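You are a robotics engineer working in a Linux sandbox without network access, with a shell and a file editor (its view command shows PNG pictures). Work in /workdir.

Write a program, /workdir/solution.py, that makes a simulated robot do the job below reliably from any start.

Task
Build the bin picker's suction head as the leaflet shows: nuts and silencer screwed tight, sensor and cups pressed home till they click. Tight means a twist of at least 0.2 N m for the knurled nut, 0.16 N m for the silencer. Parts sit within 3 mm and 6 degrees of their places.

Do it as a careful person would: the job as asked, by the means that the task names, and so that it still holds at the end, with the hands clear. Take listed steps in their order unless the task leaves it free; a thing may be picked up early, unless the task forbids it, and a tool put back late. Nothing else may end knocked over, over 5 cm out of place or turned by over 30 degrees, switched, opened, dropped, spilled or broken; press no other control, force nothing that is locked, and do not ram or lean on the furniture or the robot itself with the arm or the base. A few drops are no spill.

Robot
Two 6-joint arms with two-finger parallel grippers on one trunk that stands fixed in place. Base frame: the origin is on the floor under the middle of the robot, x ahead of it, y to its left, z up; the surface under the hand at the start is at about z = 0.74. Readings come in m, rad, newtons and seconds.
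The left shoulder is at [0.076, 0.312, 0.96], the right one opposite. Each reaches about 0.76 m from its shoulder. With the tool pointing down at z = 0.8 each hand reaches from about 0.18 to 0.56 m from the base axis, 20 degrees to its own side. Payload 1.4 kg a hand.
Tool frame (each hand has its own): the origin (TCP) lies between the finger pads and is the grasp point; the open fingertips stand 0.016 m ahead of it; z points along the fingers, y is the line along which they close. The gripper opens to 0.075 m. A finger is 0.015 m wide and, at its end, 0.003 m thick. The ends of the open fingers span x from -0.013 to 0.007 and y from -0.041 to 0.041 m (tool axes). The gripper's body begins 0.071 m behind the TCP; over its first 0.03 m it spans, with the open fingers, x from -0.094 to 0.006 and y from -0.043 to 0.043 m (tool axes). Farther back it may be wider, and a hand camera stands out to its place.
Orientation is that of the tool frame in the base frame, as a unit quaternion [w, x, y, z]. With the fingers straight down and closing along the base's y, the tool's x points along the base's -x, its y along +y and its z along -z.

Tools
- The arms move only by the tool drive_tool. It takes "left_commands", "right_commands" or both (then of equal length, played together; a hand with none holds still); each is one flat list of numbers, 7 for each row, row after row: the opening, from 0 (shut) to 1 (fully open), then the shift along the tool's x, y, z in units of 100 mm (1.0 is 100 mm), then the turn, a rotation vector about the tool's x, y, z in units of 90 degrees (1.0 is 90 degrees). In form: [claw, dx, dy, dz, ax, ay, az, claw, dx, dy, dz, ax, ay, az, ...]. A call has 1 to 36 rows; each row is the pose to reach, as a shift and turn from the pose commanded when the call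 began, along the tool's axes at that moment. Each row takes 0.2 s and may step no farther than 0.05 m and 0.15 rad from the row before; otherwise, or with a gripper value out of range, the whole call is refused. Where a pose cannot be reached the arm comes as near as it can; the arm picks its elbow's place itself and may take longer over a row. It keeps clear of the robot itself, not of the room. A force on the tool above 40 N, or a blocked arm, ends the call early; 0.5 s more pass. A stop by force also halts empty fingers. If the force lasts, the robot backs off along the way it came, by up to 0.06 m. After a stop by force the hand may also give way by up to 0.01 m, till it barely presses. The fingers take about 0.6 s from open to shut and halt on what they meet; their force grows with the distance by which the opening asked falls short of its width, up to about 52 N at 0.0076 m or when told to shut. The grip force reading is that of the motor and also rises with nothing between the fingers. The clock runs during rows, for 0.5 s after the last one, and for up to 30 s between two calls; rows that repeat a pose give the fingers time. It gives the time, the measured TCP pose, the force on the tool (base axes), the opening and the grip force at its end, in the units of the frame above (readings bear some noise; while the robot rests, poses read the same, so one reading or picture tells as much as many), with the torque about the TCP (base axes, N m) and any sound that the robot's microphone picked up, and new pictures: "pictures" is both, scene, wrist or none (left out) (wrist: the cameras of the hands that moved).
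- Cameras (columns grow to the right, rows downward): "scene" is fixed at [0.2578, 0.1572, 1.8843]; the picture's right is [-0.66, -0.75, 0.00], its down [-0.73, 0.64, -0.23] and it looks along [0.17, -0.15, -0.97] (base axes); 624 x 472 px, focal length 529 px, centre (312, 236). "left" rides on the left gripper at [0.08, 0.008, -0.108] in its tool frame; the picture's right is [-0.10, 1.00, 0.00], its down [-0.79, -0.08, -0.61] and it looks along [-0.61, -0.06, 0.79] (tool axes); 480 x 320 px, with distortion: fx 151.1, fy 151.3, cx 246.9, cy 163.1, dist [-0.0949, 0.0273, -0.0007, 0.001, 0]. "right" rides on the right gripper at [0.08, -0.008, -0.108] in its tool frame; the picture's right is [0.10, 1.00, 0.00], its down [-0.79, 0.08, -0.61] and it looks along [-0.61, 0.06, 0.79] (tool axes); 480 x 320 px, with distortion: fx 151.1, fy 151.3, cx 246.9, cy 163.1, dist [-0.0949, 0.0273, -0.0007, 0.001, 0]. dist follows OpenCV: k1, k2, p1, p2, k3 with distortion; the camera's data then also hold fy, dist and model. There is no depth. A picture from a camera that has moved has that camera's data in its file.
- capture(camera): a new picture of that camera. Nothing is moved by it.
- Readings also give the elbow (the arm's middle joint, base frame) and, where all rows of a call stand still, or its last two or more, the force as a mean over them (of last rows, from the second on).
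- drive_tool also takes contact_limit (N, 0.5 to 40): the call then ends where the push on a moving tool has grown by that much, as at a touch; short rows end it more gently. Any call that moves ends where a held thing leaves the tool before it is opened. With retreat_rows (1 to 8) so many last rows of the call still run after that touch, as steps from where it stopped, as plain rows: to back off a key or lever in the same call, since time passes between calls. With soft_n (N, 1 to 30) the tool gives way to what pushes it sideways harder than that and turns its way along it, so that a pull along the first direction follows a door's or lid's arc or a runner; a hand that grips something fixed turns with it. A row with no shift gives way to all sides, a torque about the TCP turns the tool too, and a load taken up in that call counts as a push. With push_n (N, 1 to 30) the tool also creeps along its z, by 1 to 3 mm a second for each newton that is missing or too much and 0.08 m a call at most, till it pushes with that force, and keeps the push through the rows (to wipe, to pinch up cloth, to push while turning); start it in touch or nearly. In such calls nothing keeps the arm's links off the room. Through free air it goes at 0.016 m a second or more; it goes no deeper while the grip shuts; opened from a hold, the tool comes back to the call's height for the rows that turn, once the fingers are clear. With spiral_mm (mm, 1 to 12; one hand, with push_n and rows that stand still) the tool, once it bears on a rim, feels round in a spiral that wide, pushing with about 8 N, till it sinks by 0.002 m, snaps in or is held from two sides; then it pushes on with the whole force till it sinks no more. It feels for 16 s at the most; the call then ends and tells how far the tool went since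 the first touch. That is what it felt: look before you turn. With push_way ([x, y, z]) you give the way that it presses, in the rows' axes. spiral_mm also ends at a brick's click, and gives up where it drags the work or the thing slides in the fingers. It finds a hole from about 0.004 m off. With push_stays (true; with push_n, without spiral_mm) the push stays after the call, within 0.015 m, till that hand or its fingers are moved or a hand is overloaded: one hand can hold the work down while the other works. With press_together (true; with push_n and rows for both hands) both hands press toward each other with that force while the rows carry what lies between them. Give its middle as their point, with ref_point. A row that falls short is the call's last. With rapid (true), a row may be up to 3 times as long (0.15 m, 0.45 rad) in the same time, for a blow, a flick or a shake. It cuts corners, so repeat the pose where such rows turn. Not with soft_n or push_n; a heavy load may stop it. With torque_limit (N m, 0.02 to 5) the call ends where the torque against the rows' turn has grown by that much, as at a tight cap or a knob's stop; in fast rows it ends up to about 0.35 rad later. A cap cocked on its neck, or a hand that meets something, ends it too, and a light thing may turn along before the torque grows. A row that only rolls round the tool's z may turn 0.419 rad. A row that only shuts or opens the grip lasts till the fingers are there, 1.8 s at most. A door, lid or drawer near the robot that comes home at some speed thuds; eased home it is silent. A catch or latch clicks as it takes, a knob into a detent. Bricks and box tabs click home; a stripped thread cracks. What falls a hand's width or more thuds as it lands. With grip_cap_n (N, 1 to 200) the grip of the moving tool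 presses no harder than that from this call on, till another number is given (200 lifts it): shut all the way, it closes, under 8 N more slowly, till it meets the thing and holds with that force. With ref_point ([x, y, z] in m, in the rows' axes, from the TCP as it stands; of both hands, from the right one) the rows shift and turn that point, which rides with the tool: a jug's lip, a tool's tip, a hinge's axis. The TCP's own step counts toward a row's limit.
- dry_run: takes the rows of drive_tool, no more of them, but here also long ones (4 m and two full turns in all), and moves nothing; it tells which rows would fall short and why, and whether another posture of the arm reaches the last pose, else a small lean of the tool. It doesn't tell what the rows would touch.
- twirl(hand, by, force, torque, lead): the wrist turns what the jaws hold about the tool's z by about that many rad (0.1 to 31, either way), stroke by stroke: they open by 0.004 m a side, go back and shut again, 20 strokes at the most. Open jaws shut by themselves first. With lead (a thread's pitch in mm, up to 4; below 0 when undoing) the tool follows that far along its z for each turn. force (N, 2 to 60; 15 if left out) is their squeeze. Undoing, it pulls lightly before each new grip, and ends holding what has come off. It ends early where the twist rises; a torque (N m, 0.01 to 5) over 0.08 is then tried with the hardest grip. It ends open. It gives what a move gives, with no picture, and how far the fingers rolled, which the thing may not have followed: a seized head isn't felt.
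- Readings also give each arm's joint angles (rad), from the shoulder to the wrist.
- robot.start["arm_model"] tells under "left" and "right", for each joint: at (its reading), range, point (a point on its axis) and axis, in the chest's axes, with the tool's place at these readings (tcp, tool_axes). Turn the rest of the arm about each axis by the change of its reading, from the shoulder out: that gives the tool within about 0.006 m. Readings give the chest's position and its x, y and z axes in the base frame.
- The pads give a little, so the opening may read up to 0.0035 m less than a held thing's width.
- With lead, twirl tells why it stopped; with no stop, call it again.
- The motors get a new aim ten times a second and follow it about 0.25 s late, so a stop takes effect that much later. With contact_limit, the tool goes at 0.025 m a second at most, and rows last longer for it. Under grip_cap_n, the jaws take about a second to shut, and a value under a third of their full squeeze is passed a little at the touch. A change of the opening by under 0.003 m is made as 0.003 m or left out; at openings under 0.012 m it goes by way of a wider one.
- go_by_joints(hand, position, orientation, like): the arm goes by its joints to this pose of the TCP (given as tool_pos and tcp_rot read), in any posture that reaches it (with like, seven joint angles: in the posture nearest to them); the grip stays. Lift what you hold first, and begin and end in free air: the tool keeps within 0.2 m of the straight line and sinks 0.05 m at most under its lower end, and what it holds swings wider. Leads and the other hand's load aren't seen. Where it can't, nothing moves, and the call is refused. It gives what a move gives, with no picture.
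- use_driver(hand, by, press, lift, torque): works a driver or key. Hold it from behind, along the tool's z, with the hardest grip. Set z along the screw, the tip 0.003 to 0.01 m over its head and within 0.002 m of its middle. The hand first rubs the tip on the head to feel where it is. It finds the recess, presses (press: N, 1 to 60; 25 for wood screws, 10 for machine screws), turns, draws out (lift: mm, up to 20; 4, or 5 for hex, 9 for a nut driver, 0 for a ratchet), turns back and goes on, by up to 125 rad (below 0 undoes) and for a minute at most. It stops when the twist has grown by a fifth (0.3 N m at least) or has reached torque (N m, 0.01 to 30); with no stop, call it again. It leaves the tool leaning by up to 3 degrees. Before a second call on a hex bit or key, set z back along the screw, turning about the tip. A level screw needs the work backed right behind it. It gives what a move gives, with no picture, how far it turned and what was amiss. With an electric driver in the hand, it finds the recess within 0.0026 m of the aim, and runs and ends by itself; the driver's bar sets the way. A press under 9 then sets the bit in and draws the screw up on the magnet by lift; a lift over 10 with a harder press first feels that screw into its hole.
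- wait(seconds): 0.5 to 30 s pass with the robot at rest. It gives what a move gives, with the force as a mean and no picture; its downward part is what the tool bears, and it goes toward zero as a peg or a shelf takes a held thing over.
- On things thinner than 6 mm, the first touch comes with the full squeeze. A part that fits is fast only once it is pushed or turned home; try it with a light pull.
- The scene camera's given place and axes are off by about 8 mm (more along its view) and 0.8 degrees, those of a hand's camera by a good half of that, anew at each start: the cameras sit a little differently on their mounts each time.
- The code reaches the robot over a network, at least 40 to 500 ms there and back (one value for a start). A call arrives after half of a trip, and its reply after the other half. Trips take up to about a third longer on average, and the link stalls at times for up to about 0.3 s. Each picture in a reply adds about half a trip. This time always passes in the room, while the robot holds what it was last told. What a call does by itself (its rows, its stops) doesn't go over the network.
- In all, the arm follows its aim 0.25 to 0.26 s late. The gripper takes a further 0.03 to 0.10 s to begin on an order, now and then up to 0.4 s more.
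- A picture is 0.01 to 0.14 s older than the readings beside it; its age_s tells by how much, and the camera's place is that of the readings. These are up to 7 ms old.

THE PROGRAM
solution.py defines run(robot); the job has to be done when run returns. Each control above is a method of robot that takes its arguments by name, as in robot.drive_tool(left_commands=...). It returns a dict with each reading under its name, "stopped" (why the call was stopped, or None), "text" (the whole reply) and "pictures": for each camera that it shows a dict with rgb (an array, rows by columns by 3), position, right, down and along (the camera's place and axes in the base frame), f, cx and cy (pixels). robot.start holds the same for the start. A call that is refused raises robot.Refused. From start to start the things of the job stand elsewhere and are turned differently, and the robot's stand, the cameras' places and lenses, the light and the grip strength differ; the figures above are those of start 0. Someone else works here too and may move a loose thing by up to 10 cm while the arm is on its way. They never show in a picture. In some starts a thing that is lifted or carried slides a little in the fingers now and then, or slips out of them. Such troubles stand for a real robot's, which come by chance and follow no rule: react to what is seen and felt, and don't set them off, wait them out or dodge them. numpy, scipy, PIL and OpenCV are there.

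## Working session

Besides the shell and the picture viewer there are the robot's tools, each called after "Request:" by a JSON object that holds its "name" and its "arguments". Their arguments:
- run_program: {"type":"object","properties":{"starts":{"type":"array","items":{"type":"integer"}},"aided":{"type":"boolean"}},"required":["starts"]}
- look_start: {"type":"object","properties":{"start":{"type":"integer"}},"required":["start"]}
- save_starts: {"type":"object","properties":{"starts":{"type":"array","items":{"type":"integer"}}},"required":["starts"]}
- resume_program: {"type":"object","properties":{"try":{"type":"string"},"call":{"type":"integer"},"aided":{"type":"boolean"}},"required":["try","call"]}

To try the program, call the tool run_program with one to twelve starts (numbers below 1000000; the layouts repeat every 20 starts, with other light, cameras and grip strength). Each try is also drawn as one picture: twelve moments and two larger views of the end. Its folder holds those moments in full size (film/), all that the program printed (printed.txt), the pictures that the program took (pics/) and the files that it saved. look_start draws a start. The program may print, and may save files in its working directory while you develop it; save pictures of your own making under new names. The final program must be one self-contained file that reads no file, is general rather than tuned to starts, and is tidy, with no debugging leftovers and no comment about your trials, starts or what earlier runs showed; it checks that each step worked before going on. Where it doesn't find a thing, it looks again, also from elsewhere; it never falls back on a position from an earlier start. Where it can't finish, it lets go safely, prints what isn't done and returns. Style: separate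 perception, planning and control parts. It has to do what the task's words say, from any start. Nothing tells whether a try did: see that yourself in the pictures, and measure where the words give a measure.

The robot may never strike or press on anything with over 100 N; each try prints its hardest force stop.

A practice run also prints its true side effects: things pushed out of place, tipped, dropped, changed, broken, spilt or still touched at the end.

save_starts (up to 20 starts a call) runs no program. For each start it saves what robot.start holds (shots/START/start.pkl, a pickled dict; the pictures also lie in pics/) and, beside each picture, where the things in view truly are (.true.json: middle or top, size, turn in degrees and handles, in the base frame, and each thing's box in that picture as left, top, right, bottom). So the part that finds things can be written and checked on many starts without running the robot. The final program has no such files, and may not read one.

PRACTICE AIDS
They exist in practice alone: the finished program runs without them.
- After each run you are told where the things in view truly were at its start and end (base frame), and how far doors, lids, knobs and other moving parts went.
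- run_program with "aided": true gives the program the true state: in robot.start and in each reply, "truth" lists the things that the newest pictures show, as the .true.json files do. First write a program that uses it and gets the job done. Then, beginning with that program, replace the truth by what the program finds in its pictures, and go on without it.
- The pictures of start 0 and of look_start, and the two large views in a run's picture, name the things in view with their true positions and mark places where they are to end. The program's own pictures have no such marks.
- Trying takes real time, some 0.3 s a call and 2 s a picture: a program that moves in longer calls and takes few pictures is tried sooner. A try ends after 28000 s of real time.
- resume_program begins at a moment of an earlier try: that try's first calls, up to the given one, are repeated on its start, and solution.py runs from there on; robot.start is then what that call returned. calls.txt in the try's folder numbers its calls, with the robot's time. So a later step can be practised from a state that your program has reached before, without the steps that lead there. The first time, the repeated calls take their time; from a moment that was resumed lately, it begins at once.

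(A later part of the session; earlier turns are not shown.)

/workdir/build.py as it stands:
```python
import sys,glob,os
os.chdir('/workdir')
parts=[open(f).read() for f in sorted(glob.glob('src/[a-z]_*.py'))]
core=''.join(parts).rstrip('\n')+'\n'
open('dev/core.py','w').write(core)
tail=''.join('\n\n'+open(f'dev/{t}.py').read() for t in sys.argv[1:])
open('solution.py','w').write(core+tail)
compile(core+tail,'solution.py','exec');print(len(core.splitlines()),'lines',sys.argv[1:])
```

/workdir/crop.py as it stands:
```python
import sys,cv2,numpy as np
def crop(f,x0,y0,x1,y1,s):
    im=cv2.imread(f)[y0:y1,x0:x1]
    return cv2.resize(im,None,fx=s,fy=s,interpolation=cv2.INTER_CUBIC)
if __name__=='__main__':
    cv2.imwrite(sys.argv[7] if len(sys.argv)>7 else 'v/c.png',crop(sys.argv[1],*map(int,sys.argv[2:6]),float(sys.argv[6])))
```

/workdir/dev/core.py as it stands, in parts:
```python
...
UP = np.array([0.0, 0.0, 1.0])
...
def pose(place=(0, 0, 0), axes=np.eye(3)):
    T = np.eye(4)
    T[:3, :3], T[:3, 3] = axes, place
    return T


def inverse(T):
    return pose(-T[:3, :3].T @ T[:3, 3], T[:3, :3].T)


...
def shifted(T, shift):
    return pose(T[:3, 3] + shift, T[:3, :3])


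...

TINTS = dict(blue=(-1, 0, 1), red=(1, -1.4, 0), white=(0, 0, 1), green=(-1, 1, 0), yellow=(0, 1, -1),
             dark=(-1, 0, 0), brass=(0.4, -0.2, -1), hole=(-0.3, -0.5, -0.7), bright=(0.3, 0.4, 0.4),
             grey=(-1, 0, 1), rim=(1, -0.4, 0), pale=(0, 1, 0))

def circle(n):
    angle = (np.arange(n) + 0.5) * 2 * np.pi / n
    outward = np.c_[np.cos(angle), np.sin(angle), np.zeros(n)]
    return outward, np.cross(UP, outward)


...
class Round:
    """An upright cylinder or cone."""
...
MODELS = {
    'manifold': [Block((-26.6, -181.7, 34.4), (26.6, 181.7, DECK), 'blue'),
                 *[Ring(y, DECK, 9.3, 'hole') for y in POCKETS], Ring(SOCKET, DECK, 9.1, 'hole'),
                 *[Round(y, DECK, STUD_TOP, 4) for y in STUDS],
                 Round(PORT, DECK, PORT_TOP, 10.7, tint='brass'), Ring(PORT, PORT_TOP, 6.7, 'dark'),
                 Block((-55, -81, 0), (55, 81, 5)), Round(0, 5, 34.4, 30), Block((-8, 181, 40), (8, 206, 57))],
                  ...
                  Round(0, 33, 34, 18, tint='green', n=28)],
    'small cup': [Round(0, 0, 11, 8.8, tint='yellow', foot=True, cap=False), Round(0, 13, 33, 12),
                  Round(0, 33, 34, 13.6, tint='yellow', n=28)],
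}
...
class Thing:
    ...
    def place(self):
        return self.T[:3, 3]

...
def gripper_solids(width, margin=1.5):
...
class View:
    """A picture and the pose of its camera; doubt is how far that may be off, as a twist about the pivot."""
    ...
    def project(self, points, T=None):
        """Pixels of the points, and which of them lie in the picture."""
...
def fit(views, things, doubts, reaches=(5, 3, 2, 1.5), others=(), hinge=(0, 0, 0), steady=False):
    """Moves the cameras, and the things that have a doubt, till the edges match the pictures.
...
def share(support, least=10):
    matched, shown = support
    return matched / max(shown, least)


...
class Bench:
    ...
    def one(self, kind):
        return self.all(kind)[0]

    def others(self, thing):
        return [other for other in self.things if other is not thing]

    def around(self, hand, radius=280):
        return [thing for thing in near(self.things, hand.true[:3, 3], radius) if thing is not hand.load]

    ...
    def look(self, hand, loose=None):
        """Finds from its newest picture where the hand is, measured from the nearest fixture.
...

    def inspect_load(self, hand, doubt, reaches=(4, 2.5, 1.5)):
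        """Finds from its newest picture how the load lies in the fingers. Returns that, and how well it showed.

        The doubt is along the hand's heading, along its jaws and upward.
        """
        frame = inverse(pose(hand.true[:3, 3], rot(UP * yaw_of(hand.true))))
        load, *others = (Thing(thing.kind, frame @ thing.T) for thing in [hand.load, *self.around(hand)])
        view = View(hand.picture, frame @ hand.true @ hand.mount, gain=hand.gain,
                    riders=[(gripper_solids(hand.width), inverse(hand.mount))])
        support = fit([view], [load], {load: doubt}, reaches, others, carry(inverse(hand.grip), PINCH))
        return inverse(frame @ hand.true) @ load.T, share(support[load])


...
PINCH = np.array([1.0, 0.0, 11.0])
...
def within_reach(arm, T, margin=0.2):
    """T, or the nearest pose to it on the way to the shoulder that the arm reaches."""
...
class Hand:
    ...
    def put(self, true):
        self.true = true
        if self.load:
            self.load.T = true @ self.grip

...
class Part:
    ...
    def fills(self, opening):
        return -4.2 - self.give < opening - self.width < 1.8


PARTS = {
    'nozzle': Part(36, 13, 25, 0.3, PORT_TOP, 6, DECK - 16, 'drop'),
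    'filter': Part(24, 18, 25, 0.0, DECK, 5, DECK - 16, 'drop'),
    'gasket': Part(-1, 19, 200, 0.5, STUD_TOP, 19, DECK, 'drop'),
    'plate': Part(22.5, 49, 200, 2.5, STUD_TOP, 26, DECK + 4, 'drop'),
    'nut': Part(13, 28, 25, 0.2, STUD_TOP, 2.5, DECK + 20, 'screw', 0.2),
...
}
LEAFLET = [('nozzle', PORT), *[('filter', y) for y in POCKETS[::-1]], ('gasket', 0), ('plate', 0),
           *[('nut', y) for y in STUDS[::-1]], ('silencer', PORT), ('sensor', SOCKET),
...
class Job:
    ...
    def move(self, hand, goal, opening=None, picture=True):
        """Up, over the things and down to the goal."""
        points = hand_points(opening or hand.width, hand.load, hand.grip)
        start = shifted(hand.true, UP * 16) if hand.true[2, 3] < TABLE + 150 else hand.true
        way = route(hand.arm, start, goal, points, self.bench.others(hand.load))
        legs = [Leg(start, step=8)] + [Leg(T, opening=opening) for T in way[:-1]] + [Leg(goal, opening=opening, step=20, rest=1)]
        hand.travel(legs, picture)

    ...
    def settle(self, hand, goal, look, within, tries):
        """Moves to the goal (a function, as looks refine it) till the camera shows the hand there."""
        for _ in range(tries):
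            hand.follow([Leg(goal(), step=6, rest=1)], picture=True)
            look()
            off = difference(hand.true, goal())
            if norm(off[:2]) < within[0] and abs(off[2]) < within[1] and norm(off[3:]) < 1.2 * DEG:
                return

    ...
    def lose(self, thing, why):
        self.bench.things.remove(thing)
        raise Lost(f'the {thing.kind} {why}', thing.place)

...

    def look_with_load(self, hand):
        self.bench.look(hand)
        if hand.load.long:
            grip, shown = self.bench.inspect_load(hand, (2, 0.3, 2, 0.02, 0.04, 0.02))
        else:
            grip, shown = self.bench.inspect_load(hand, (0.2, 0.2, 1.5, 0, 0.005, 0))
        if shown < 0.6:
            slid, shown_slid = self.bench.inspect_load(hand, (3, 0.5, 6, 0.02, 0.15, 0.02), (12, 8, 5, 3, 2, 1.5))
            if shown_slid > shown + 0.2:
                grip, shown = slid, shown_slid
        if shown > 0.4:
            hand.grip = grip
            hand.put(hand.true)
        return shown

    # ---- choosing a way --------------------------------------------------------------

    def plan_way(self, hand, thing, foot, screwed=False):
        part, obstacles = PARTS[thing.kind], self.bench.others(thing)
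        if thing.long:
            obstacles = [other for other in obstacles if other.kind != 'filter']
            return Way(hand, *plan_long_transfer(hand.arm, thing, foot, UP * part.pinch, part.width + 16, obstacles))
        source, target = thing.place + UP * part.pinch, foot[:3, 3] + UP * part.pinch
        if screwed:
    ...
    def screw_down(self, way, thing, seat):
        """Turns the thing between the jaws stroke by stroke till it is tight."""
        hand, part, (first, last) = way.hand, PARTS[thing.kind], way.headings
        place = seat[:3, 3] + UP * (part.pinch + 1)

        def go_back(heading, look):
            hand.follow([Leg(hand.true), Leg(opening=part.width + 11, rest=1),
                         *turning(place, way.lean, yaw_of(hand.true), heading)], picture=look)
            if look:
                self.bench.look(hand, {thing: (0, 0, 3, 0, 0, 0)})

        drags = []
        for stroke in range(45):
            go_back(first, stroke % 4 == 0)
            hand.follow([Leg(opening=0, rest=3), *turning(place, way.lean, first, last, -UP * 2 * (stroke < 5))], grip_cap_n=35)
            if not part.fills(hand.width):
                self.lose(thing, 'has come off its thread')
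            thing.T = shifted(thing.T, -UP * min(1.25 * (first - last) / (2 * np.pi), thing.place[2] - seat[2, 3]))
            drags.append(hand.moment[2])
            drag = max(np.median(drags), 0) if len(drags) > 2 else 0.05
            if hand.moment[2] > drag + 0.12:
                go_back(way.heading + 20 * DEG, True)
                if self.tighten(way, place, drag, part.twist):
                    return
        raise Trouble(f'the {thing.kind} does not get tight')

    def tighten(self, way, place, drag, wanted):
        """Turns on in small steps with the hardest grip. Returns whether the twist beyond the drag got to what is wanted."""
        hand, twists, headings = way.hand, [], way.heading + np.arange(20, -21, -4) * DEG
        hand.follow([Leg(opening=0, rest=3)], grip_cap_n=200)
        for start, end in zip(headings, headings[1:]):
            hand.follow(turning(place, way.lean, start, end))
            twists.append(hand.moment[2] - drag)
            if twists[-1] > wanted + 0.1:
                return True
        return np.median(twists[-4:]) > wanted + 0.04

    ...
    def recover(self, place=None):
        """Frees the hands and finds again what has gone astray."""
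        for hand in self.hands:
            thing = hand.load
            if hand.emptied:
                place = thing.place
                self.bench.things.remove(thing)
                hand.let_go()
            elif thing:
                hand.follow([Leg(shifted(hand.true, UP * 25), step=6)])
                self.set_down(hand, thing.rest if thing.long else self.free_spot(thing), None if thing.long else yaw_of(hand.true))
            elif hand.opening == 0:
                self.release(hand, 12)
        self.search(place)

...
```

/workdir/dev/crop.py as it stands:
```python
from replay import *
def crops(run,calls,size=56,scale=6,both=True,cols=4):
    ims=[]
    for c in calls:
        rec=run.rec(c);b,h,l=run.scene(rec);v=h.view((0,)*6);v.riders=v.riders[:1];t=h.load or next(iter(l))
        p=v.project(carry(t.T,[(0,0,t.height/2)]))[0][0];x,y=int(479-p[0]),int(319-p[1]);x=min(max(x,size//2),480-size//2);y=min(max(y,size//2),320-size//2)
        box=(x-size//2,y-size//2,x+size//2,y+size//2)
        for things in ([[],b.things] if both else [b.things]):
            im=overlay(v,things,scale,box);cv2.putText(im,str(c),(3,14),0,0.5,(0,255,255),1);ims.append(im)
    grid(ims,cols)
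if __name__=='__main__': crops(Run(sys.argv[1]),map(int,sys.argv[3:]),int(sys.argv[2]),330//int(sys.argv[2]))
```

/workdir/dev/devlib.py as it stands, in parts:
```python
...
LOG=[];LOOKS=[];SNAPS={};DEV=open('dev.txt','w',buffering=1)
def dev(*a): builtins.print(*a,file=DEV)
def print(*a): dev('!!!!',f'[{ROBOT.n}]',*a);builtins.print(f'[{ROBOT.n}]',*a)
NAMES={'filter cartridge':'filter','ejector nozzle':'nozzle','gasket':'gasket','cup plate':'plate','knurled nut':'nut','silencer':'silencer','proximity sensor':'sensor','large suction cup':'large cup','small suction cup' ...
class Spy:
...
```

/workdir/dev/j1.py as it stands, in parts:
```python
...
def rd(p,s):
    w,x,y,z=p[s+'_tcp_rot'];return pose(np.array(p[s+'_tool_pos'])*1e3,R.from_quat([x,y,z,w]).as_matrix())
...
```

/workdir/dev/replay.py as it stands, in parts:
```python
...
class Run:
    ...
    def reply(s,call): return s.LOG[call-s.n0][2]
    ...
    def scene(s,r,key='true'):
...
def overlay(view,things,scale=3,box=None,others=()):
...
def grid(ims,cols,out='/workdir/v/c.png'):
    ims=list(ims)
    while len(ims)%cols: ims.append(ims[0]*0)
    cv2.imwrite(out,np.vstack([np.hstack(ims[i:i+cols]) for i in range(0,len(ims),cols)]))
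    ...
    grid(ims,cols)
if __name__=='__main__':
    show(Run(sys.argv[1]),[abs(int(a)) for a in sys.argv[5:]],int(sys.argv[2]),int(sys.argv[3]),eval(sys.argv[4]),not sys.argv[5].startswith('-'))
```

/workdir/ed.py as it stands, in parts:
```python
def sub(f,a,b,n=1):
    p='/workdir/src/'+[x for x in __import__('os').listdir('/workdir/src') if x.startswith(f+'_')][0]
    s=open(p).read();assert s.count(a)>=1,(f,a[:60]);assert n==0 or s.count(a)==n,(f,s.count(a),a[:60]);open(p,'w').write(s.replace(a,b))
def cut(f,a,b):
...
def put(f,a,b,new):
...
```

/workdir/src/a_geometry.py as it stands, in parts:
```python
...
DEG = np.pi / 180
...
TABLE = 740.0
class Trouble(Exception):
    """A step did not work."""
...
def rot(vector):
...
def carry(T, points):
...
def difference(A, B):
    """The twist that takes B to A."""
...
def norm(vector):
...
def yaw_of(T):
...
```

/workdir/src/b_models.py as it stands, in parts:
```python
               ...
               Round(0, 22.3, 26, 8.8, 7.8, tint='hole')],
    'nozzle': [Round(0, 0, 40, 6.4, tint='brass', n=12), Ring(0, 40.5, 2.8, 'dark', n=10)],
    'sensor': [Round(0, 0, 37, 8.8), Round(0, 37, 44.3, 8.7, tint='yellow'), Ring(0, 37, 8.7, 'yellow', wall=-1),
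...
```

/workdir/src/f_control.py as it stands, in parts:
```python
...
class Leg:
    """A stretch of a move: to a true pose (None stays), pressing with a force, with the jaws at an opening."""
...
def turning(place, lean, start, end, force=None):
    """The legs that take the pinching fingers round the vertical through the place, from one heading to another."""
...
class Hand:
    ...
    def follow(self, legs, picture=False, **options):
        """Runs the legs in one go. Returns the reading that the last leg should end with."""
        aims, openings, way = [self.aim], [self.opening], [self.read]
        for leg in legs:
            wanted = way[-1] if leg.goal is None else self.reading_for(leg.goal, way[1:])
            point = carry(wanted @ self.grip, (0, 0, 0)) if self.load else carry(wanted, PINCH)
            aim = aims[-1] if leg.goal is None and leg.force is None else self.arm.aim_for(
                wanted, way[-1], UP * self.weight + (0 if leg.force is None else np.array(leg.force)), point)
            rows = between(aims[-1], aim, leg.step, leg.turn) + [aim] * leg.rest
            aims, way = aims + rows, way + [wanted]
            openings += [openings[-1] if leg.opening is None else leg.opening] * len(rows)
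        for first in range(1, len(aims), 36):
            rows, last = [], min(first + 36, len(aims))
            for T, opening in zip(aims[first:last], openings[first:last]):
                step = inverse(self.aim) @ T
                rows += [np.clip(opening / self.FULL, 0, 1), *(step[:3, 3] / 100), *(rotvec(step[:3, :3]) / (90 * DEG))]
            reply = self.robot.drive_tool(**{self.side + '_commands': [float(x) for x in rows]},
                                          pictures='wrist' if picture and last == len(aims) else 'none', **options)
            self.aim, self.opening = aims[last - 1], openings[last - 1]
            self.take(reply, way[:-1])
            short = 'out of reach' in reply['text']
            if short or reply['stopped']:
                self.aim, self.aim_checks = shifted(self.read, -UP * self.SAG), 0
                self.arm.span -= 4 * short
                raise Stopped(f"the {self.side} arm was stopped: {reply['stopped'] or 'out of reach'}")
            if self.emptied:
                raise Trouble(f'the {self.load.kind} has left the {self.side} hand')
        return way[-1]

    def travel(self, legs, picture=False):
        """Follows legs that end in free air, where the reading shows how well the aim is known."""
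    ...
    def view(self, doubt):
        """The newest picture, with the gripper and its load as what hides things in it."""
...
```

```bash
cd /workdir/dev && cat > g1.py <<'E'
import sys,glob,re,numpy as np
np.set_printoptions(suppress=True,linewidth=220,formatter={"float":lambda x:f"{x:.1f}"},legacy="1.25")
vec=lambda s:np.array(s.split(),float)
stats={}
for d in sorted(sum((glob.glob(f'/workdir/runs/{r}_start*') for r in sys.argv[1:]),[])):
    L=open(d+'/dev.txt').read().splitlines();kind=None;state=0
    for i,l in enumerate(L):
        if l.startswith('---- pick'): kind=l[10:].split(' [')[0];state=0
        m=re.match(r'\[(\d+)\] . pick q.*TRUE=\[.*?\] (\d+)/.*e-t=\[(.*?)\]',l)
        if m: state=1;e0=vec(m[3]);t0=int(m[2]);continue
        m=re.match(r'\[(\d+)\] . (move|settle|enter) q.*TRUE=\[.*?\] (\d+)/.*e-t=\[(.*?)\]',l)
        if m and state and i+1<len(L) and 'load q' in L[i+1]:
            n=re.match(r'\s+load q=(\S+) moved=\[(.*?)\] \[(.*?)\].*e-t=\[(.*?)\]',L[i+1]);e=vec(m[4]);mv=vec(n[2])
            if state==1:
                stats.setdefault(kind,[]).append(np.r_[e-e0,int(m[3]),float(n[1]),vec(n[4])])
                if abs(e-e0).max()>2.4 or int(m[3])>2: print(d[-11:],m[1],kind,'jump',e-e0,'tilt',t0,m[3],'q',n[1],'moved',mv,vec(n[3]),'->',vec(n[4]))
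            if np.linalg.norm(mv)>2.2 or abs(vec(n[3])).max()>2: print('   ',d[-11:],m[1],kind,'refit',e,'tilt',m[3],'q',n[1],'moved',mv,vec(n[3]),'->',vec(n[4]))
            state=2
for k,v in stats.items():
    v=np.array(v);print(k,len(v),'jump',v[:,:3].mean(0),v[:,:3].std(0),'q',f'{v[:,4].mean():.2f} {v[:,4].min():.2f}','after',v[:,5:].mean(0),v[:,5:].std(0))
E
python3 g1.py 018 019 022
```

```text
/018_start1 51 gasket jump [-0.3 2.7 0.8] tilt 0 1 q 0.95 moved [0.1 -0.1 -0.3] [0.0 1.2 0.2] -> [-0.9 0.1 0.2]
/018_start1 61 plate jump [-3.4 -2.5 0.0] tilt 0 0 q 0.71 moved [-0.1 -0.2 0.2] [-0.1 -0.4 0.2] -> [-3.6 -2.4 0.3]
/018_start1 131 plate jump [-0.1 -3.1 -11.8] tilt 0 3 q 0.77 moved [-0.0 0.2 0.1] [0.4 -0.1 -0.0] -> [-6.1 -3.6 -11.6]
/018_start1 206 plate jump [-2.2 -2.8 -10.7] tilt 0 3 q 0.73 moved [0.1 0.4 0.1] [0.7 -0.2 0.0] -> [-6.6 -3.0 -10.6]
/018_start3 35 filter jump [1.4 2.9 -0.1] tilt 1 1 q 0.61 moved [-0.1 0.1 -0.0] [-0.0 0.0 -0.0] -> [1.3 0.7 0.0]
/018_start3 58 gasket jump [-1.0 3.3 -0.7] tilt 0 1 q 0.88 moved [-0.4 -0.0 0.2] [0.1 0.9 0.4] -> [-1.3 -0.3 -0.3]
    /019_start1 36 filter refit [-0.4 0.3 0.2] tilt 0 q 0.81 moved [3.7 2.4 -1.4] [-0.2 0.3 0.0] -> [3.4 2.7 -1.2]
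/019_start1 62 filter jump [2.5 1.5 -0.2] tilt 0 0 q 0.76 moved [0.1 -0.0 0.3] [0.0 -0.0 -0.0] -> [1.9 0.5 0.4]
/019_start1 71 gasket jump [0.3 2.5 -0.4] tilt 0 0 q 0.87 moved [-0.6 -0.1 0.2] [-0.3 0.9 -0.1] -> [-0.8 0.4 -0.1]
019_start16 19 nozzle jump [-1.3 -2.5 3.8] tilt 1 0 q 0.92 moved [0.0 0.1 -3.0] [-0.0 -0.0 -0.0] -> [-1.4 -0.3 1.0]
    019_start16 19 nozzle refit [-1.4 -0.4 4.0] tilt 0 q 0.92 moved [0.0 0.1 -3.0] [-0.0 -0.0 -0.0] -> [-1.4 -0.3 1.0]
019_start16 222 silencer jump [-1.0 -1.0 6.6] tilt 0 2 q 0.75 moved [-0.1 -0.0 -5.8] [0.0 -0.0 0.0] -> [-1.2 -1.0 0.8]
    019_start16 222 silencer refit [-1.1 -0.9 6.6] tilt 2 q 0.75 moved [-0.1 -0.0 -5.8] [0.0 -0.0 0.0] -> [-1.2 -1.0 0.8]
019_start16 293 small cup jump [-1.0 -2.7 -0.3] tilt 2 1 q 0.50 moved [0.0 0.0 0.2] [0.0 0.0 0.0] -> [-1.1 -1.1 0.2]
/019_start2 30 filter jump [0.2 2.8 -0.1] tilt 0 1 q 0.59 moved [-0.0 0.0 0.2] [-0.0 0.0 -0.0] -> [0.7 0.5 0.4]
/019_start2 47 filter jump [0.0 3.3 -0.4] tilt 0 1 q 0.69 moved [-0.0 0.1 -0.1] [-0.0 0.0 -0.0] -> [1.6 1.2 -0.2]
/019_start2 54 gasket jump [-1.4 3.8 -0.1] tilt 0 0 q 0.93 moved [0.0 -0.0 0.3] [-0.2 1.3 0.5] -> [-0.8 0.5 0.4]
/019_start4 249 small cup jump [0.4 0.8 0.0] tilt 3 3 q 0.54 moved [-0.1 -0.1 1.7] [-0.0 -0.0 -0.0] -> [-0.0 0.0 1.4]
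/019_start4 279 large cup jump [1.3 -3.3 0.6] tilt 0 0 q 0.91 moved [-0.0 -0.0 -0.2] [0.0 0.0 0.0] -> [0.9 -1.7 0.0]
    /019_start6 43 filter refit [0.0 -0.4 -1.1] tilt 1 q 0.82 moved [2.7 2.5 -0.2] [0.9 -0.1 -0.0] -> [2.6 1.8 -1.3]
    /019_start6 58 filter refit [0.4 -0.1 -0.6] tilt 0 q 0.77 moved [2.1 1.8 -0.1] [0.3 0.1 -0.0] -> [2.5 1.6 -0.7]
/019_start7 78 nut jump [0.0 -0.4 1.3] tilt 0 5 q 0.60 moved [-0.0 0.0 -0.3] [0.0 0.1 -0.0] -> [0.1 -0.3 0.2]
/019_start7 136 nut jump [-0.7 -0.7 2.6] tilt 0 1 q 0.70 moved [-0.0 0.0 -0.6] [-0.0 0.0 0.0] -> [-2.0 -1.2 0.6]
/022_start0 82 nut jump [0.3 -1.3 4.2] tilt 0 2 q 0.66 moved [-0.0 0.0 -3.2] [-0.0 -0.0 0.0] -> [-0.0 -1.0 0.5]
    /022_start0 82 nut refit [-0.0 -1.0 3.7] tilt 2 q 0.66 moved [-0.0 0.0 -3.2] [-0.0 -0.0 0.0] -> [-0.0 -1.0 0.5]
    /022_start1 23 filter refit [0.1 -0.8 0.1] tilt 1 q 0.83 moved [4.2 -1.5 -1.0] [0.3 0.2 0.0] -> [4.4 -2.3 -0.9]
    /022_start1 55 filter refit [0.4 0.3 0.1] tilt 1 q 0.77 moved [2.5 1.9 -0.8] [0.1 0.2 -0.0] -> [3.0 2.2 -0.7]
022_start10 312 large cup jump [0.1 -2.7 -0.9] tilt 1 1 q 0.87 moved [0.1 0.0 0.0] [-0.0 -0.0 -0.0] -> [0.5 -1.7 -1.9]
    022_start11 33 filter refit [0.3 0.4 0.9] tilt 0 q 0.87 moved [-3.8 -2.5 -0.9] [-5.4 7.9 -0.0] -> [-1.7 -0.8 -0.2]
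022_start11 61 gasket jump [0.3 2.5 -0.9] tilt 0 0 q 0.74 moved [-0.6 -0.0 0.4] [-0.1 0.9 0.6] -> [-0.7 -0.2 -0.2]
    022_start11 258 small cup refit [-0.6 -0.8 0.0] tilt 1 q 0.58 moved [2.2 -0.1 -0.8] [-0.6 -3.2 0.1] -> [0.7 -0.8 -0.8]
    022_start12 24 filter refit [0.3 -0.9 0.2] tilt 0 q 0.68 moved [-1.2 0.2 1.8] [-2.2 -5.1 -0.0] -> [-2.0 -0.1 1.9]
    022_start12 25 filter refit [-1.7 0.4 2.0] tilt 6 q 0.78 moved [0.7 -0.8 -2.0] [1.7 5.7 0.2] -> [0.2 -0.8 -0.0]
022_start12 65 gasket jump [0.6 2.7 -0.5] tilt 0 1 q 0.96 moved [-0.1 0.1 0.4] [-0.0 0.7 0.1] -> [-0.0 -0.3 0.2]
022_start13 59 gasket jump [0.5 2.5 0.2] tilt 0 1 q 0.94 moved [0.2 -0.0 0.0] [-0.1 0.9 0.0] -> [-0.4 -0.0 0.4]
    /022_start2 40 filter refit [-0.8 -0.7 0.8] tilt 0 q 0.77 moved [2.5 1.7 -1.2] [-1.7 2.4 0.0] -> [2.2 1.4 -0.4]
/022_start2 61 gasket jump [-1.2 3.2 -0.5] tilt 0 1 q 0.90 moved [0.1 -0.1 0.4] [0.2 1.1 0.7] -> [-1.2 0.1 0.3]
    /022_start2 290 large cup refit [1.5 -1.0 -1.6] tilt 1 q 0.78 moved [2.0 -2.4 -1.8] [-2.8 -2.3 -0.0] -> [2.8 -2.6 -3.4]
/022_start6 52 filter jump [2.5 0.8 -0.6] tilt 0 0 q 0.70 moved [-0.0 0.1 0.1] [-0.0 0.0 0.0] -> [1.7 0.7 -0.2]
/022_start9 32 filter jump [1.2 0.7 -1.5] tilt 2 3 q 0.58 moved [0.1 -0.0 1.3] [-0.0 0.0 0.0] -> [-0.2 -0.4 0.1]
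    /022_start9 262 small cup refit [-0.8 0.2 0.9] tilt 0 q 0.76 moved [5.5 -3.2 -3.4] [-4.4 -7.8 -0.0] -> [2.4 -1.7 -2.7]
nozzle 21 jump [0.2 0.6 0.4] [0.8 1.1 1.0] q 0.79 0.65 after [-0.2 -0.0 0.1] [0.8 0.5 0.5]
filter 80 jump [0.6 0.7 -0.2] [0.7 0.8 0.6] q 0.68 0.52 after [0.4 -0.1 0.2] [1.0 0.8 0.6]
gasket 20 jump [-0.1 2.1 -0.0] [0.6 0.8 0.6] q 0.90 0.74 after [-0.6 -0.1 0.2] [0.4 0.4 0.3]
plate 22 jump [-0.8 -0.7 -1.1] [0.9 1.0 3.3] q 0.70 0.61 after [-1.7 -0.3 -1.0] [1.7 1.2 3.2]
nut 27 jump [0.0 -0.2 0.9] [0.8 0.9 1.0] q 0.69 0.57 after [-0.7 -0.5 0.3] [0.8 0.5 0.4]
silencer 9 jump [-0.3 0.7 1.0] [0.8 0.9 2.0] q 0.88 0.69 after [-0.2 -0.3 0.0] [0.7 0.3 0.4]
sensor 8 jump [1.0 0.0 -0.3] [0.7 0.5 0.5] q 0.47 0.27 after [0.2 -0.2 -0.2] [0.5 0.5 0.3]
small cup 14 jump [0.4 -0.9 0.1] [0.8 0.8 0.4] q 0.58 0.48 after [0.1 -0.5 0.5] [0.6 0.4 0.6]
large cup 12 jump [0.9 -1.0 -0.4] [0.7 1.3 0.7] q 0.84 0.55 after [0.7 -0.8 -0.9] [0.8 0.9 1.0]
```

```bash
cd /workdir/dev && python3 - <<'E'
from crop import *
ims=[]
for run,calls in (('022_start2',(289,290,277)),('022_start9',(257,258,262))):
    run=Run(run)
    for c in calls:
        rec=run.rec(c);b,h,l=run.scene(rec);v=h.view((0,)*6);v.riders=v.riders[:1];t=h.load or next(iter(l));size=64
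        p=v.project(carry(t.T,[(0,0,t.height/2)]))[0][0];x,y=int(479-p[0]),int(319-p[1])
        box=(x-size//2,y-size//2,x+size//2,y+size//2)
        im=overlay(v,b.things,6,box);cv2.putText(im,str(c),(3,14),0,0.5,(0,255,255),1);ims.append(im)
grid(ims,3)
E
```

```text
(no output)
```

View /workdir/v/c.png

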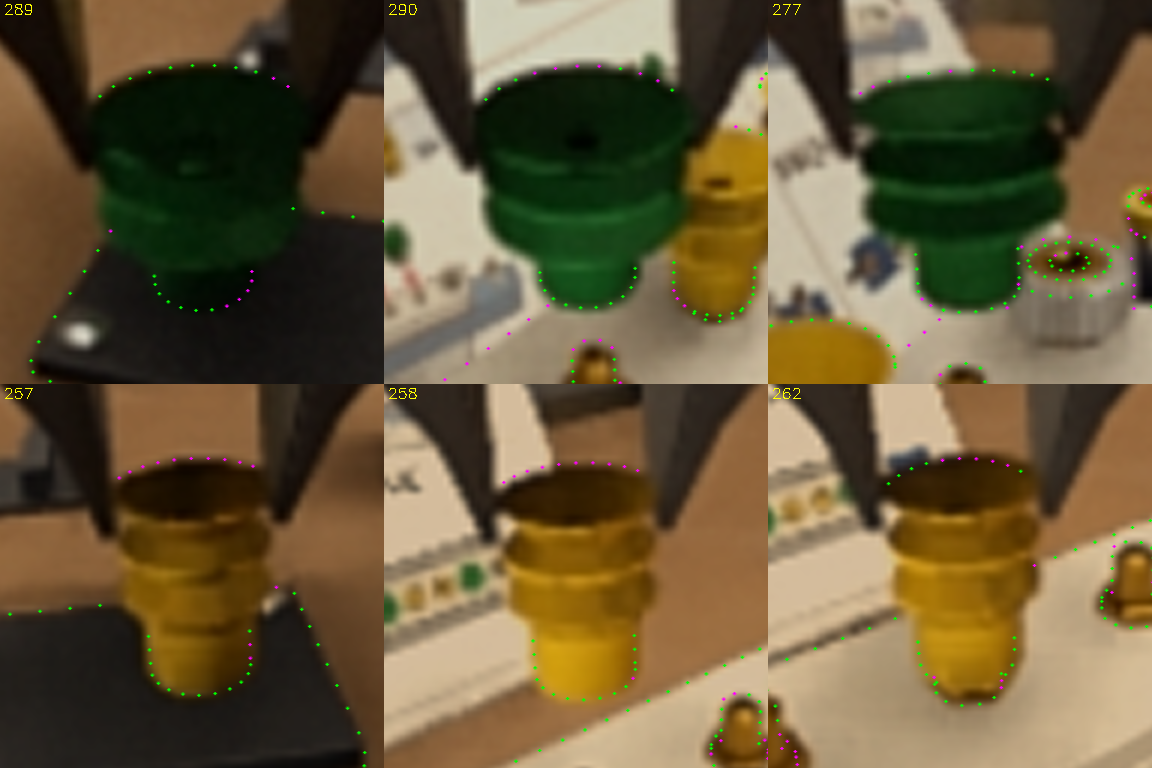

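```bash
cd /workdir/dev && cat > g2.py <<'E'
from replay import *
import core
NAMES={'filter cartridge':'filter','ejector nozzle':'nozzle','gasket':'gasket','cup plate':'plate','knurled nut':'nut','silencer':'silencer','proximity sensor':'sensor','large suction cup':'large cup','small suction cup':'small cup'}
def true_c(run,call,b,t):
    ts=[np.array(x['centre'])*1e3 for x in run.reply(call).get('truth',[]) if NAMES.get(x['name'])==t.kind]
    if not ts: return None
    o=np.array([50,-50,0])*(int(run.d.split('start')[-1])%20==16);M=pose(np.array([565.5,49.5,740])+o)@inverse(b.one('manifold').T)
    c=carry(M@t.T,(0,0,t.height/2));return c-min(ts,key=lambda x:norm(x-c))
def cases(runs,kinds,held=True):
    for d in sorted(sum((glob.glob(f'/workdir/runs/{r}_start*') for r in runs),[])):
        run=Run(d);seen={}
        for r in run.LOOKS:
            i=r['load'] if held else next(iter(r['loose']),None)
            if i is None or r['things'][i][0] not in kinds or (held and 'grip2' not in r): continue
            seen[i]=seen.get(i,0)+1
            if seen[i]>4: continue
            yield run,r
if __name__=='__main__':
  kinds=sys.argv[1].split(',');C=list(cases(('018','019','022'),kinds))
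  def ev(tag):
    out={}
    for run,r in C:
        b,h,l=run.scene(r);h.grip=r['grip'];h.put(h.true);e0=true_c(run,r['call'],b,h.load)
        if e0 is None or abs(e0).max()>2.5 or h.width<0.8*PARTS[h.load.kind].width: continue
        g0=h.grip;g,q=b.inspect_load(h,(0.2,0.2,1.5,0,0.005,0));h.grip=g;h.put(h.true);e1=true_c(run,r['call'],b,h.load)
        h.grip=inverse(h.true)@shifted(h.true@g0,UP*6);h.put(h.true)
        g,qn=b.inspect_load(h,(0.2,0.2,1.5,0,0.005,0));g,q2=b.inspect_load(h,(0.2,0.2,6,0,0.005,0),(12,8,5,3,2,1.5));h.grip=g;h.put(h.true);e2=true_c(run,r['call'],b,h.load)
        out.setdefault(h.load.kind,[]).append((q,e1[2],qn,q2,e2[2],e0[2]))
    for k,v in out.items():
        v=np.array(v);print(tag,k,len(v),f'q {v[:,0].mean():.2f} p10 {np.percentile(v[:,0],10):.2f} | ez {v[:,1].mean():.1f} {v[:,1].std():.2f} max {abs(v[:,1]).max():.1f} (prior {v[:,5].std():.2f}) | slid: narrow q {v[:,2].mean():.2f} wide q {v[:,3].mean():.2f} bad {np.mean(abs(v[:,4])>2):.2f}')
  ev('now')
  if len(sys.argv)>2:
    exec(open(sys.argv[2]).read())
E
cat > /tmp/m.py <<'E'
TINTS['yellow2']=(0,0.2,-1);TINTS['green2']=(-1,0.5,-0.2)
def cup(r,b,t,flank):
    s=[Round(0,0,11,8.8,tint=t,foot=True,cap=False),Round(0,13,33,b-0.5),Round(0,33,34,r,tint=t,n=28)]
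    return s+flank
class Flank(Ring):
    def edges(s,eye):
        sight=eye-s.points;f=(sight*s.outward).sum(1)/np.linalg.norm(sight[:,:2],axis=1)
        return [(s.points,s.tangent,s.outward,s.tint,(f>-0.1)&(f<0.5))]
MODELS['small cup']=cup(13.6,12.5,'yellow2',[]);MODELS['large cup']=cup(18,16.5,'green2',[]);ev('tint')
for dz,dr in ((0,0),(0,0.6)):
    MODELS['small cup']=cup(13.6,12.5,'yellow2',[Flank(0,z+dz,12.5+dr,'yellow2',n=28) for z in (15.5,24)]);MODELS['large cup']=cup(18,16.5,'green2',[Flank(0,z+dz,16.5+dr,'green2',n=28) for z in (15.5,24)]);ev(f'flank {dz} {dr}')
E
time python3 g2.py "small cup,large cup" /tmp/m.py; python3 g2.py "nozzle,sensor,nut,silencer,filter"
```

```text
now small cup 50 q 0.58 p10 0.48 | ez 0.5 0.67 max 2.0 (prior 0.73) | slid: narrow q 0.28 wide q 0.58 bad 0.02
now large cup 36 q 0.86 p10 0.69 | ez -0.6 0.87 max 2.3 (prior 0.90) | slid: narrow q 0.23 wide q 0.86 bad 0.08
tint small cup 50 q 0.80 p10 0.68 | ez -0.1 0.49 max 1.4 (prior 0.73) | slid: narrow q 0.25 wide q 0.79 bad 0.04
tint large cup 36 q 0.90 p10 0.84 | ez -0.5 0.76 max 1.9 (prior 0.90) | slid: narrow q 0.23 wide q 0.91 bad 0.00
flank 0 0 small cup 50 q 0.81 p10 0.68 | ez -0.1 0.50 max 1.5 (prior 0.73) | slid: narrow q 0.30 wide q 0.80 bad 0.02
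flank 0 0 large cup 36 q 0.85 p10 0.74 | ez -0.6 0.75 max 2.0 (prior 0.90) | slid: narrow q 0.30 wide q 0.84 bad 0.00
flank 0 0.6 small cup 50 q 0.75 p10 0.59 | ez -0.0 0.51 max 1.3 (prior 0.73) | slid: narrow q 0.28 wide q 0.75 bad 0.02
flank 0 0.6 large cup 36 q 0.90 p10 0.82 | ez -0.5 0.78 max 1.9 (prior 0.90) | slid: narrow q 0.32 wide q 0.90 bad 0.00
now nozzle 75 q 0.78 p10 0.67 | ez -0.0 0.50 max 1.4 (prior 0.56) | slid: narrow q 0.62 wide q 0.79 bad 0.12
now filter 265 q 0.71 p10 0.58 | ez 0.0 0.53 max 2.4 (prior 0.55) | slid: narrow q 0.25 wide q 0.69 bad 0.04
now nut 93 q 0.68 p10 0.57 | ez 0.4 0.49 max 1.3 (prior 0.51) | slid: narrow q 0.23 wide q 0.58 bad 0.30
now silencer 26 q 0.86 p10 0.74 | ez -0.1 0.42 max 1.1 (prior 0.41) | slid: narrow q 0.32 wide q 0.85 bad 0.04
now sensor 26 q 0.44 p10 0.27 | ez -0.3 0.44 max 1.1 (prior 0.37) | slid: narrow q 0.06 wide q 0.45 bad 0.00
real	0m17.938s
user	0m17.112s
sys	0m0.979s
```

```bash
cd /workdir && cat > /tmp/e.py <<'E'
import sys;sys.path.insert(0,'/workdir')
from ed import *
put('b','TINTS = dict','def circle','''TINTS = dict(blue=(-1, 0, 1), red=(1, -1.4, 0), white=(0, 0, 1), green=(-1, 0.5, -0.2), yellow=(0, 1, -1),
             amber=(0, 0.2, -1), dark=(-1, 0, 0), brass=(0.4, -0.2, -1), hole=(-0.3, -0.5, -0.7),
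             bright=(0.3, 0.4, 0.4), grey=(-1, 0, 1), rim=(1, -0.4, 0), pale=(0, 1, 0))


''')
sub('b',"""    'small cup': [Round(0, 0, 11, 8.8, tint='yellow', foot=True, cap=False), Round(0, 13, 33, 12),
                  Round(0, 33, 34, 13.6, tint='yellow', n=28)],""","""    'small cup': [Round(0, 0, 11, 8.8, tint='amber', foot=True, cap=False), Round(0, 13, 33, 12),
                  Round(0, 33, 34, 13.6, tint='amber', n=28)],""")
put('d','    def inspect_load',None,'''    def inspect_load(self, hand, doubt, slide=0.0, reaches=(3, 2, 1.5)):
        """Finds from its newest picture how the load lies in the fingers. Returns how well it showed, and that.

        The doubt is along the hand's heading, along its jaws and upward, about a pose that has slid down by so much.
        """
        frame = inverse(pose(hand.true[:3, 3], rot(UP * yaw_of(hand.true))))
        load, *others = (Thing(thing.kind, frame @ thing.T) for thing in [hand.load, *self.around(hand)])
        load.T = shifted(load.T, -UP * slide)
        view = View(hand.picture, frame @ hand.true @ hand.mount, gain=hand.gain,
                    riders=[(gripper_solids(hand.width), inverse(hand.mount))])
        support = fit([view], [load], {load: doubt}, reaches, others, carry(inverse(hand.grip), PINCH))
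        return share(support[load]), inverse(frame @ hand.true) @ load.T


''')
E
python3 /tmp/e.py; python3 build.py devlib; cd dev; cat > g3.py <<'E'
from g2 import *
C=list(cases(('018','019','022'),sys.argv[1].split(',')));out={}
for run,r in C[::int(sys.argv[2])]:
    b,h,l=run.scene(r);h.grip=g0=r['grip'];h.put(h.true);e0=true_c(run,r['call'],b,h.load)
    if e0 is None or abs(e0).max()>2.5 or h.width<0.8*PARTS[h.load.kind].width: continue
    row=[]
    for s in (0,3,4.5,6):
        h.grip=g1=inverse(h.true)@shifted(h.true@g0,UP*s);h.put(h.true)
        R=[b.inspect_load(h,(0.2,0.2,1.5,0,0.005,0),d) for d in (0,3,6,9,-3)];E=[]
        for q,g in R: h.grip=g;h.put(h.true);E.append(true_c(run,r['call'],b,h.load)[2])
        row.append([[q for q,g in R],E])
    out.setdefault(h.load.kind,[]).append(row)
for k,v in out.items():
    v=np.array(v)
    for pen in (0.03,0.06,0.1):
        j=(v[:,:,0]-pen*np.array([0,1,1,1.5,1.5])).argmax(2);e=np.take_along_axis(v[:,:,1],j[...,None],2)[...,0]
        print(k,len(v),pen,'bad%',(100*np.mean(abs(e)>2,0)).round())
E
python3 g3.py "small cup,large cup,nozzle,sensor,nut,silencer" 1;python3 g3.py filter 3
cat > g4.py <<'E'
from g2 import *
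out={}
for run,r in cases(('019','022'),sys.argv[1].split(','),False):
    b,h,l=run.scene(r);t=next(iter(l));v=h.view((0,)*6)
    s=fit([v],[t],{t:(1.2,1.2,0.8,0,0,0)},(4,2.5,1.5),b.others(t),steady=True)[t];e=true_c(run,r['call'],b,t)
    if e is not None: out.setdefault(t.kind,[]).append((share(s),*e))
for k,v in out.items(): v=np.array(v);print(k,len(v),f'q {v[:,0].mean():.2f} p10 {np.percentile(v[:,0],10):.2f} min {v[:,0].min():.2f}',v[:,1:].mean(0),v[:,1:].std(0))
E
python3 g4.py "small cup,large cup,sensor,nut,silencer"
```

```text
1534 lines ['devlib']
nozzle 75 0.03 bad% [3.0 16.0 25.0 33.0]
nozzle 75 0.06 bad% [3.0 13.0 27.0 32.0]
nozzle 75 0.1 bad% [0.0 20.0 36.0 45.0]
nut 93 0.03 bad% [0.0 0.0 0.0 0.0]
nut 93 0.06 bad% [0.0 0.0 0.0 1.0]
nut 93 0.1 bad% [0.0 0.0 1.0 1.0]
silencer 26 0.03 bad% [0.0 0.0 0.0 0.0]
silencer 26 0.06 bad% [0.0 0.0 0.0 0.0]
silencer 26 0.1 bad% [0.0 0.0 0.0 0.0]
sensor 26 0.03 bad% [0.0 0.0 0.0 0.0]
sensor 26 0.06 bad% [0.0 0.0 0.0 0.0]
sensor 26 0.1 bad% [0.0 0.0 0.0 0.0]
small cup 50 0.03 bad% [0.0 0.0 0.0 0.0]
small cup 50 0.06 bad% [0.0 0.0 0.0 0.0]
small cup 50 0.1 bad% [0.0 0.0 0.0 0.0]
large cup 36 0.03 bad% [0.0 0.0 0.0 0.0]
large cup 36 0.06 bad% [0.0 0.0 0.0 0.0]
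large cup 36 0.1 bad% [0.0 0.0 0.0 0.0]
filter 88 0.03 bad% [0.0 0.0 1.0 0.0]
filter 88 0.06 bad% [0.0 0.0 1.0 1.0]
filter 88 0.1 bad% [0.0 0.0 2.0 1.0]
nut 104 q 0.73 p10 0.58 min 0.50 [-0.5 -0.2 -0.5] [0.5 0.6 0.4]
silencer 28 q 0.95 p10 0.89 min 0.84 [-0.0 -0.6 -0.2] [0.5 0.5 0.4]
sensor 28 q 0.71 p10 0.54 min 0.36 [-0.7 -0.4 0.1] [0.4 0.4 0.2]
small cup 48 q 0.69 p10 0.54 min 0.52 [-0.2 -0.2 -0.5] [0.4 0.6 0.3]
large cup 35 q 0.84 p10 0.76 min 0.21 [0.2 -0.3 -0.2] [1.9 1.3 0.2]
```

```bash
cd /workdir/dev && cat > a.py <<'E'
from j1 import *
r=Run('022_start9');cmd=rd(r.reply(262),'left')
for c in range(263,270):
    rows=np.array(r.LOG[c][1]['left_commands']).reshape(-1,7);p=r.reply(c)
    T=cmd@pose(rows[-1,1:4]*100,rot(rows[-1,4:]*90*DEG))
    print(c,len(rows),'asked',difference(T,cmd)[:3],'moved',difference(rd(p,'left'),rd(r.reply(c-1),'left'))[:3],p['left_joint angles'],p.get('heard'),p['stopped'],[l[50:] for l in p['text'].splitlines() if 'reach' in l])
    cmd=T
E
python3 a.py; cat > /tmp/m.py <<'E'
from g2 import *
E
sed -i "s/'nozzle': \[Round(0, 0, 40, 6.4, tint='brass', n=12)/'nozzle': [Round(0, 0, 40, 6.4, tint='brass', foot=True, n=12)/" ../src/b_models.py; cd ..; python3 build.py devlib; cd dev; python3 g3.py nozzle 1; python3 crop.py 022_start2 64 14 15
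```

```text
263 12 asked [5.7 -2.9 3.4] moved [3.7 -1.9 -0.3] [0.489, 1.267, 0.0, 0.262, 1.183, 1.564, 0.002] None None ["rm can: row 11 (row 11: the arm can't take that pose from this posture; short by 0.014 m and 0.035 rad)"]
264 2 asked [-6.1 5.1 4.3] moved [-0.9 -0.9 0.3] [0.49, 1.271, 0.0, 0.253, 1.19, 1.564, 0.002] None None ["rm can: row 1 (row 1: the arm can't take that pose from this posture; short by 0.005 m and 0.017 rad)"]
265 7 asked [1.5 -0.3 40.2] moved [-0.3 1.9 4.4] [0.489, 1.26, 0.0, 0.257, 1.196, 1.562, 0.0] None None ["rm can: row 3 (row 3: the arm can't take that pose from this posture; short by 0.006 m and 0.0 rad)"]
266 7 asked [1.0 -0.3 40.2] moved [0.2 0.3 0.5] [0.489, 1.26, 0.0, 0.257, 1.196, 1.562, 0.0] None None ["rm can: row 2 (row 2: the arm can't take that pose from this posture; short by 0.007 m and 0.0 rad)"]
267 7 asked [0.6 -0.2 40.2] moved [-1.0 -0.9 0.6] [0.49, 1.253, 0.0, 0.267, 1.194, 1.562, 0.0] None None ["rm can: row 2 (row 2: the arm can't take that pose from this posture; short by 0.007 m and 0.0 rad)"]
268 7 asked [0.1 0.1 40.2] moved [-10.8 5.5 5.1] [0.49, 1.244, 0.0, 0.253, 1.255, 1.566, 0.0] None None ["rm can: row 2 (row 2: the arm can't take that pose from this posture; short by 0.004 m and 0.0 rad)"]
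269 7 asked [-1.8 1.1 40.0] moved [-7.0 5.6 6.4] [0.489, 1.232, 0.0, 0.25, 1.3, 1.566, -0.002] None None ["rm can: row 3 (row 3: the arm can't take that pose from this posture; short by 0.007 m and 0.0 rad)"]
1534 lines ['devlib']
nozzle 75 0.03 bad% [3.0 17.0 31.0 41.0]
nozzle 75 0.06 bad% [1.0 20.0 33.0 43.0]
nozzle 75 0.1 bad% [1.0 21.0 43.0 47.0]
```

```bash
cd /workdir && cat > /tmp/e.py <<'E'
import sys;sys.path.insert(0,'/workdir')
from ed import *
sub('b',"Round(0, 0, 40, 6.4, tint='brass', foot=True, n=12)","Round(0, 0, 40, 6.4, tint='brass', n=12)")
sub('f',"shifted(self.read, -UP * self.SAG), 0","shifted(self.read, -UP * self.SAG * bool(reply['stopped'])), 0")
put('g','    def look_with_load','    # ---- choosing','''    def look_with_load(self, hand):
        """Locates the hand, and its load, which may have slid in the fingers."""
        self.bench.look(hand)
        doubt = (2, 0.3, 2, 0.02, 0.04, 0.02) if hand.load.long else (0.2, 0.2, 1.5, 0, 0.005, 0)
        shown, grip = self.bench.inspect_load(hand, doubt)
        for slide in (3, 6, 9, -3) if shown < 0.8 else ():
            other = self.bench.inspect_load(hand, doubt, slide)
            if other[0] > shown + 0.05:
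                shown, grip = other
        if shown < 0.3:
            other = self.bench.inspect_load(hand, (3, 0.5, 6, 0.02, 0.15, 0.02), reaches=(12, 8, 5, 3, 2, 1.5))
            if other[0] > 0.65:
                shown, grip = other
        if shown > 0.3:
            hand.grip = grip
            hand.put(hand.true)
        return shown

''')
sub('g',"start = shifted(hand.true, UP * 16) if hand.true[2, 3] < TABLE + 150 else hand.true","start = within_reach(hand.arm, shifted(hand.true, UP * 16 * (hand.true[2, 3] < TABLE + 150)), 0.03)")
sub('g',"hand.follow([Leg(goal(), step=6, rest=1)], picture=True)","hand.travel([Leg(goal(), step=6, rest=1)], picture=True)")
sub('g',"hand.follow([Leg(shifted(hand.true, UP * 25), step=6)])","hand.travel([Leg(within_reach(hand.arm, shifted(hand.true, UP * 25), 0.03), step=6, rest=1)])")
put('g','        drags = []','    def tighten','''        drags = []
        for stroke in range(45):
            go_back(first, stroke % 4 == 0)
            # Fingers that turn on round a seated thing roll off it, so near the seat they turn in pieces.
            pieces = 1 if thing.place[2] > seat[2, 3] + 2.5 else int(np.ceil((first - last) / (15 * DEG)))
            headings, legs = np.linspace(first, last, pieces + 1), [Leg(opening=0, rest=3)]
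            for start, end in zip(headings, headings[1:]):
                hand.follow(legs + turning(place, way.lean, start, end, -UP * 2 * (stroke < 5)), grip_cap_n=35)
                if not part.fills(hand.width):
                    self.lose(thing, 'has come off its thread')
                thing.T = shifted(thing.T, -UP * min(PITCH * (start - end) / (2 * np.pi), thing.place[2] - seat[2, 3]))
                legs, drags = [], drags + [hand.moment[2]]
                drag = max(np.median(drags), 0) if len(drags) > 2 else 0.05
                if hand.moment[2] > drag + 0.12:
                    go_back(way.heading + 20 * DEG, True)
                    if self.tighten(way, place, drag, part.twist):
                        return
                    break
        raise Trouble(f'the {thing.kind} does not get tight')

''')
sub('g','''LEAFLET = [''','''PITCH = 1.25
LEAFLET = [''')
E
python3 /tmp/e.py; python3 build.py devlib; for s in 2 10 11 9; do grep -h "screw_down\|tighten" runs/022_start$s/dev.txt | sed -E 's/.*\] (.) (s|t)[a-z_]* .*Mz=([-0-9.]*).*/\2\3/; s/s//; s/0\.//' | tr '\n' ' '; echo; echo; done;  grep -h "go_back q" runs/022_start{2,11}/dev.txt | sed -E 's/.*(nut|silencer):([-0-9.]*).*TRUE=\[.* ([0-9]+)\].*e-t=.* ([-0-9.]+)\]/\1:\2 z\3 e\4/' | tr '\n' ';'
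```

```text
1543 lines ['devlib']
04 06 01 07 06 00 07 06 02 02 -01 06 04 05 05 -01 08 -01 06 06 10 25 t01 t51 00 05 02 02 06 05 04 02 -03 06 09 09 02 10 07 09 05 04 04 05 -01 18 t-05 t41 05 03 -06 01 04 07 02 06 06 -01 02 05 07 39 t-06 t49 

02 06 03 06 11 05 03 07 03 05 05 05 01 02 -01 06 09 09 00 05 10 -01 -04 -03 01 -02 17 t01 t47 03 08 04 10 07 07 03 07 07 08 06 04 01 06 01 00 07 04 07 05 03 06 01 02 04 06 29 t04 t29 t40 08 09 06 07 08 03 03 06 07 03 00 05 06 25 t03 t58 

09 04 04 06 04 04 05 01 08 08 05 06 03 06 05 06 01 03 02 06 05 44 t-08 t41 02 02 06 00 02 02 04 02 04 07 04 03 03 09 08 04 07 08 03 02 01 05 05 06 08 05 32 t02 t39 01 -04 05 05 04 09 00 08 03 06 05 05 03 48 t-10 t63 

08 03 06 05 05 02 02 07 07 02 04 08 03 06 -04 06 07 04 02 01 02 25 t02 t44 02 05 -02 05 04 00 04 10 00 01 08 -02 03 07 04 01 05 10 02 04 10 12 12 01 24 t-01 t36 06 01 01 00 03 03 03 03 07 05 12 03 03 23 t-04 t50 

nut:0.79 z839 e-0.1;nut:0.85 z838 e-0.0;nut:0.77 z836 e0.3;nut:0.76 z835 e0.0;nut:0.83 z834 e-0.2;nut:0.80 z832 e0.2;nut:0.69 z832 e-0.3;nut:0.55 z839 e0.3;nut:0.58 z838 e0.3;nut:0.66 z836 e0.7;nut:0.62 z835 e-0.0;nut:0.51 z834 e-0.4;nut:0.49 z832 e-0.0;nut:0.48 z832 e0.1;silencer:0.87 z828 e0.1;silencer:0.95 z826 e0.4;silencer:0.90 z825 e-0.4;silencer:0.92 z823 e-0.0;silencer:0.89 z822 e0.2;nut:0.77 z839 e0.5;nut:0.75 z838 e-0.1;nut:0.75 z836 e0.5;nut:0.74 z835 e0.6;nut:0.70 z834 e-0.5;nut:0.81 z832 e0.3;nut:0.63 z832 e-0.1;nut:0.66 z839 e1.1;nut:0.70 z838 e0.9;nut:0.62 z837 e0.6;nut:0.57 z836 e0.1;nut:0.55 z835 e0.0;nut:0.55 z834 e0.3;nut:0.53 z833 e-0.1;nut:0.48 z832 e0.2;silencer:0.92 z828 e0.2;silencer:0.97 z826 e0.6;silencer:0.98 z825 e-0.3;silencer:0.97 z823 e0.1;silencer:0.87 z822 e0.5;
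```

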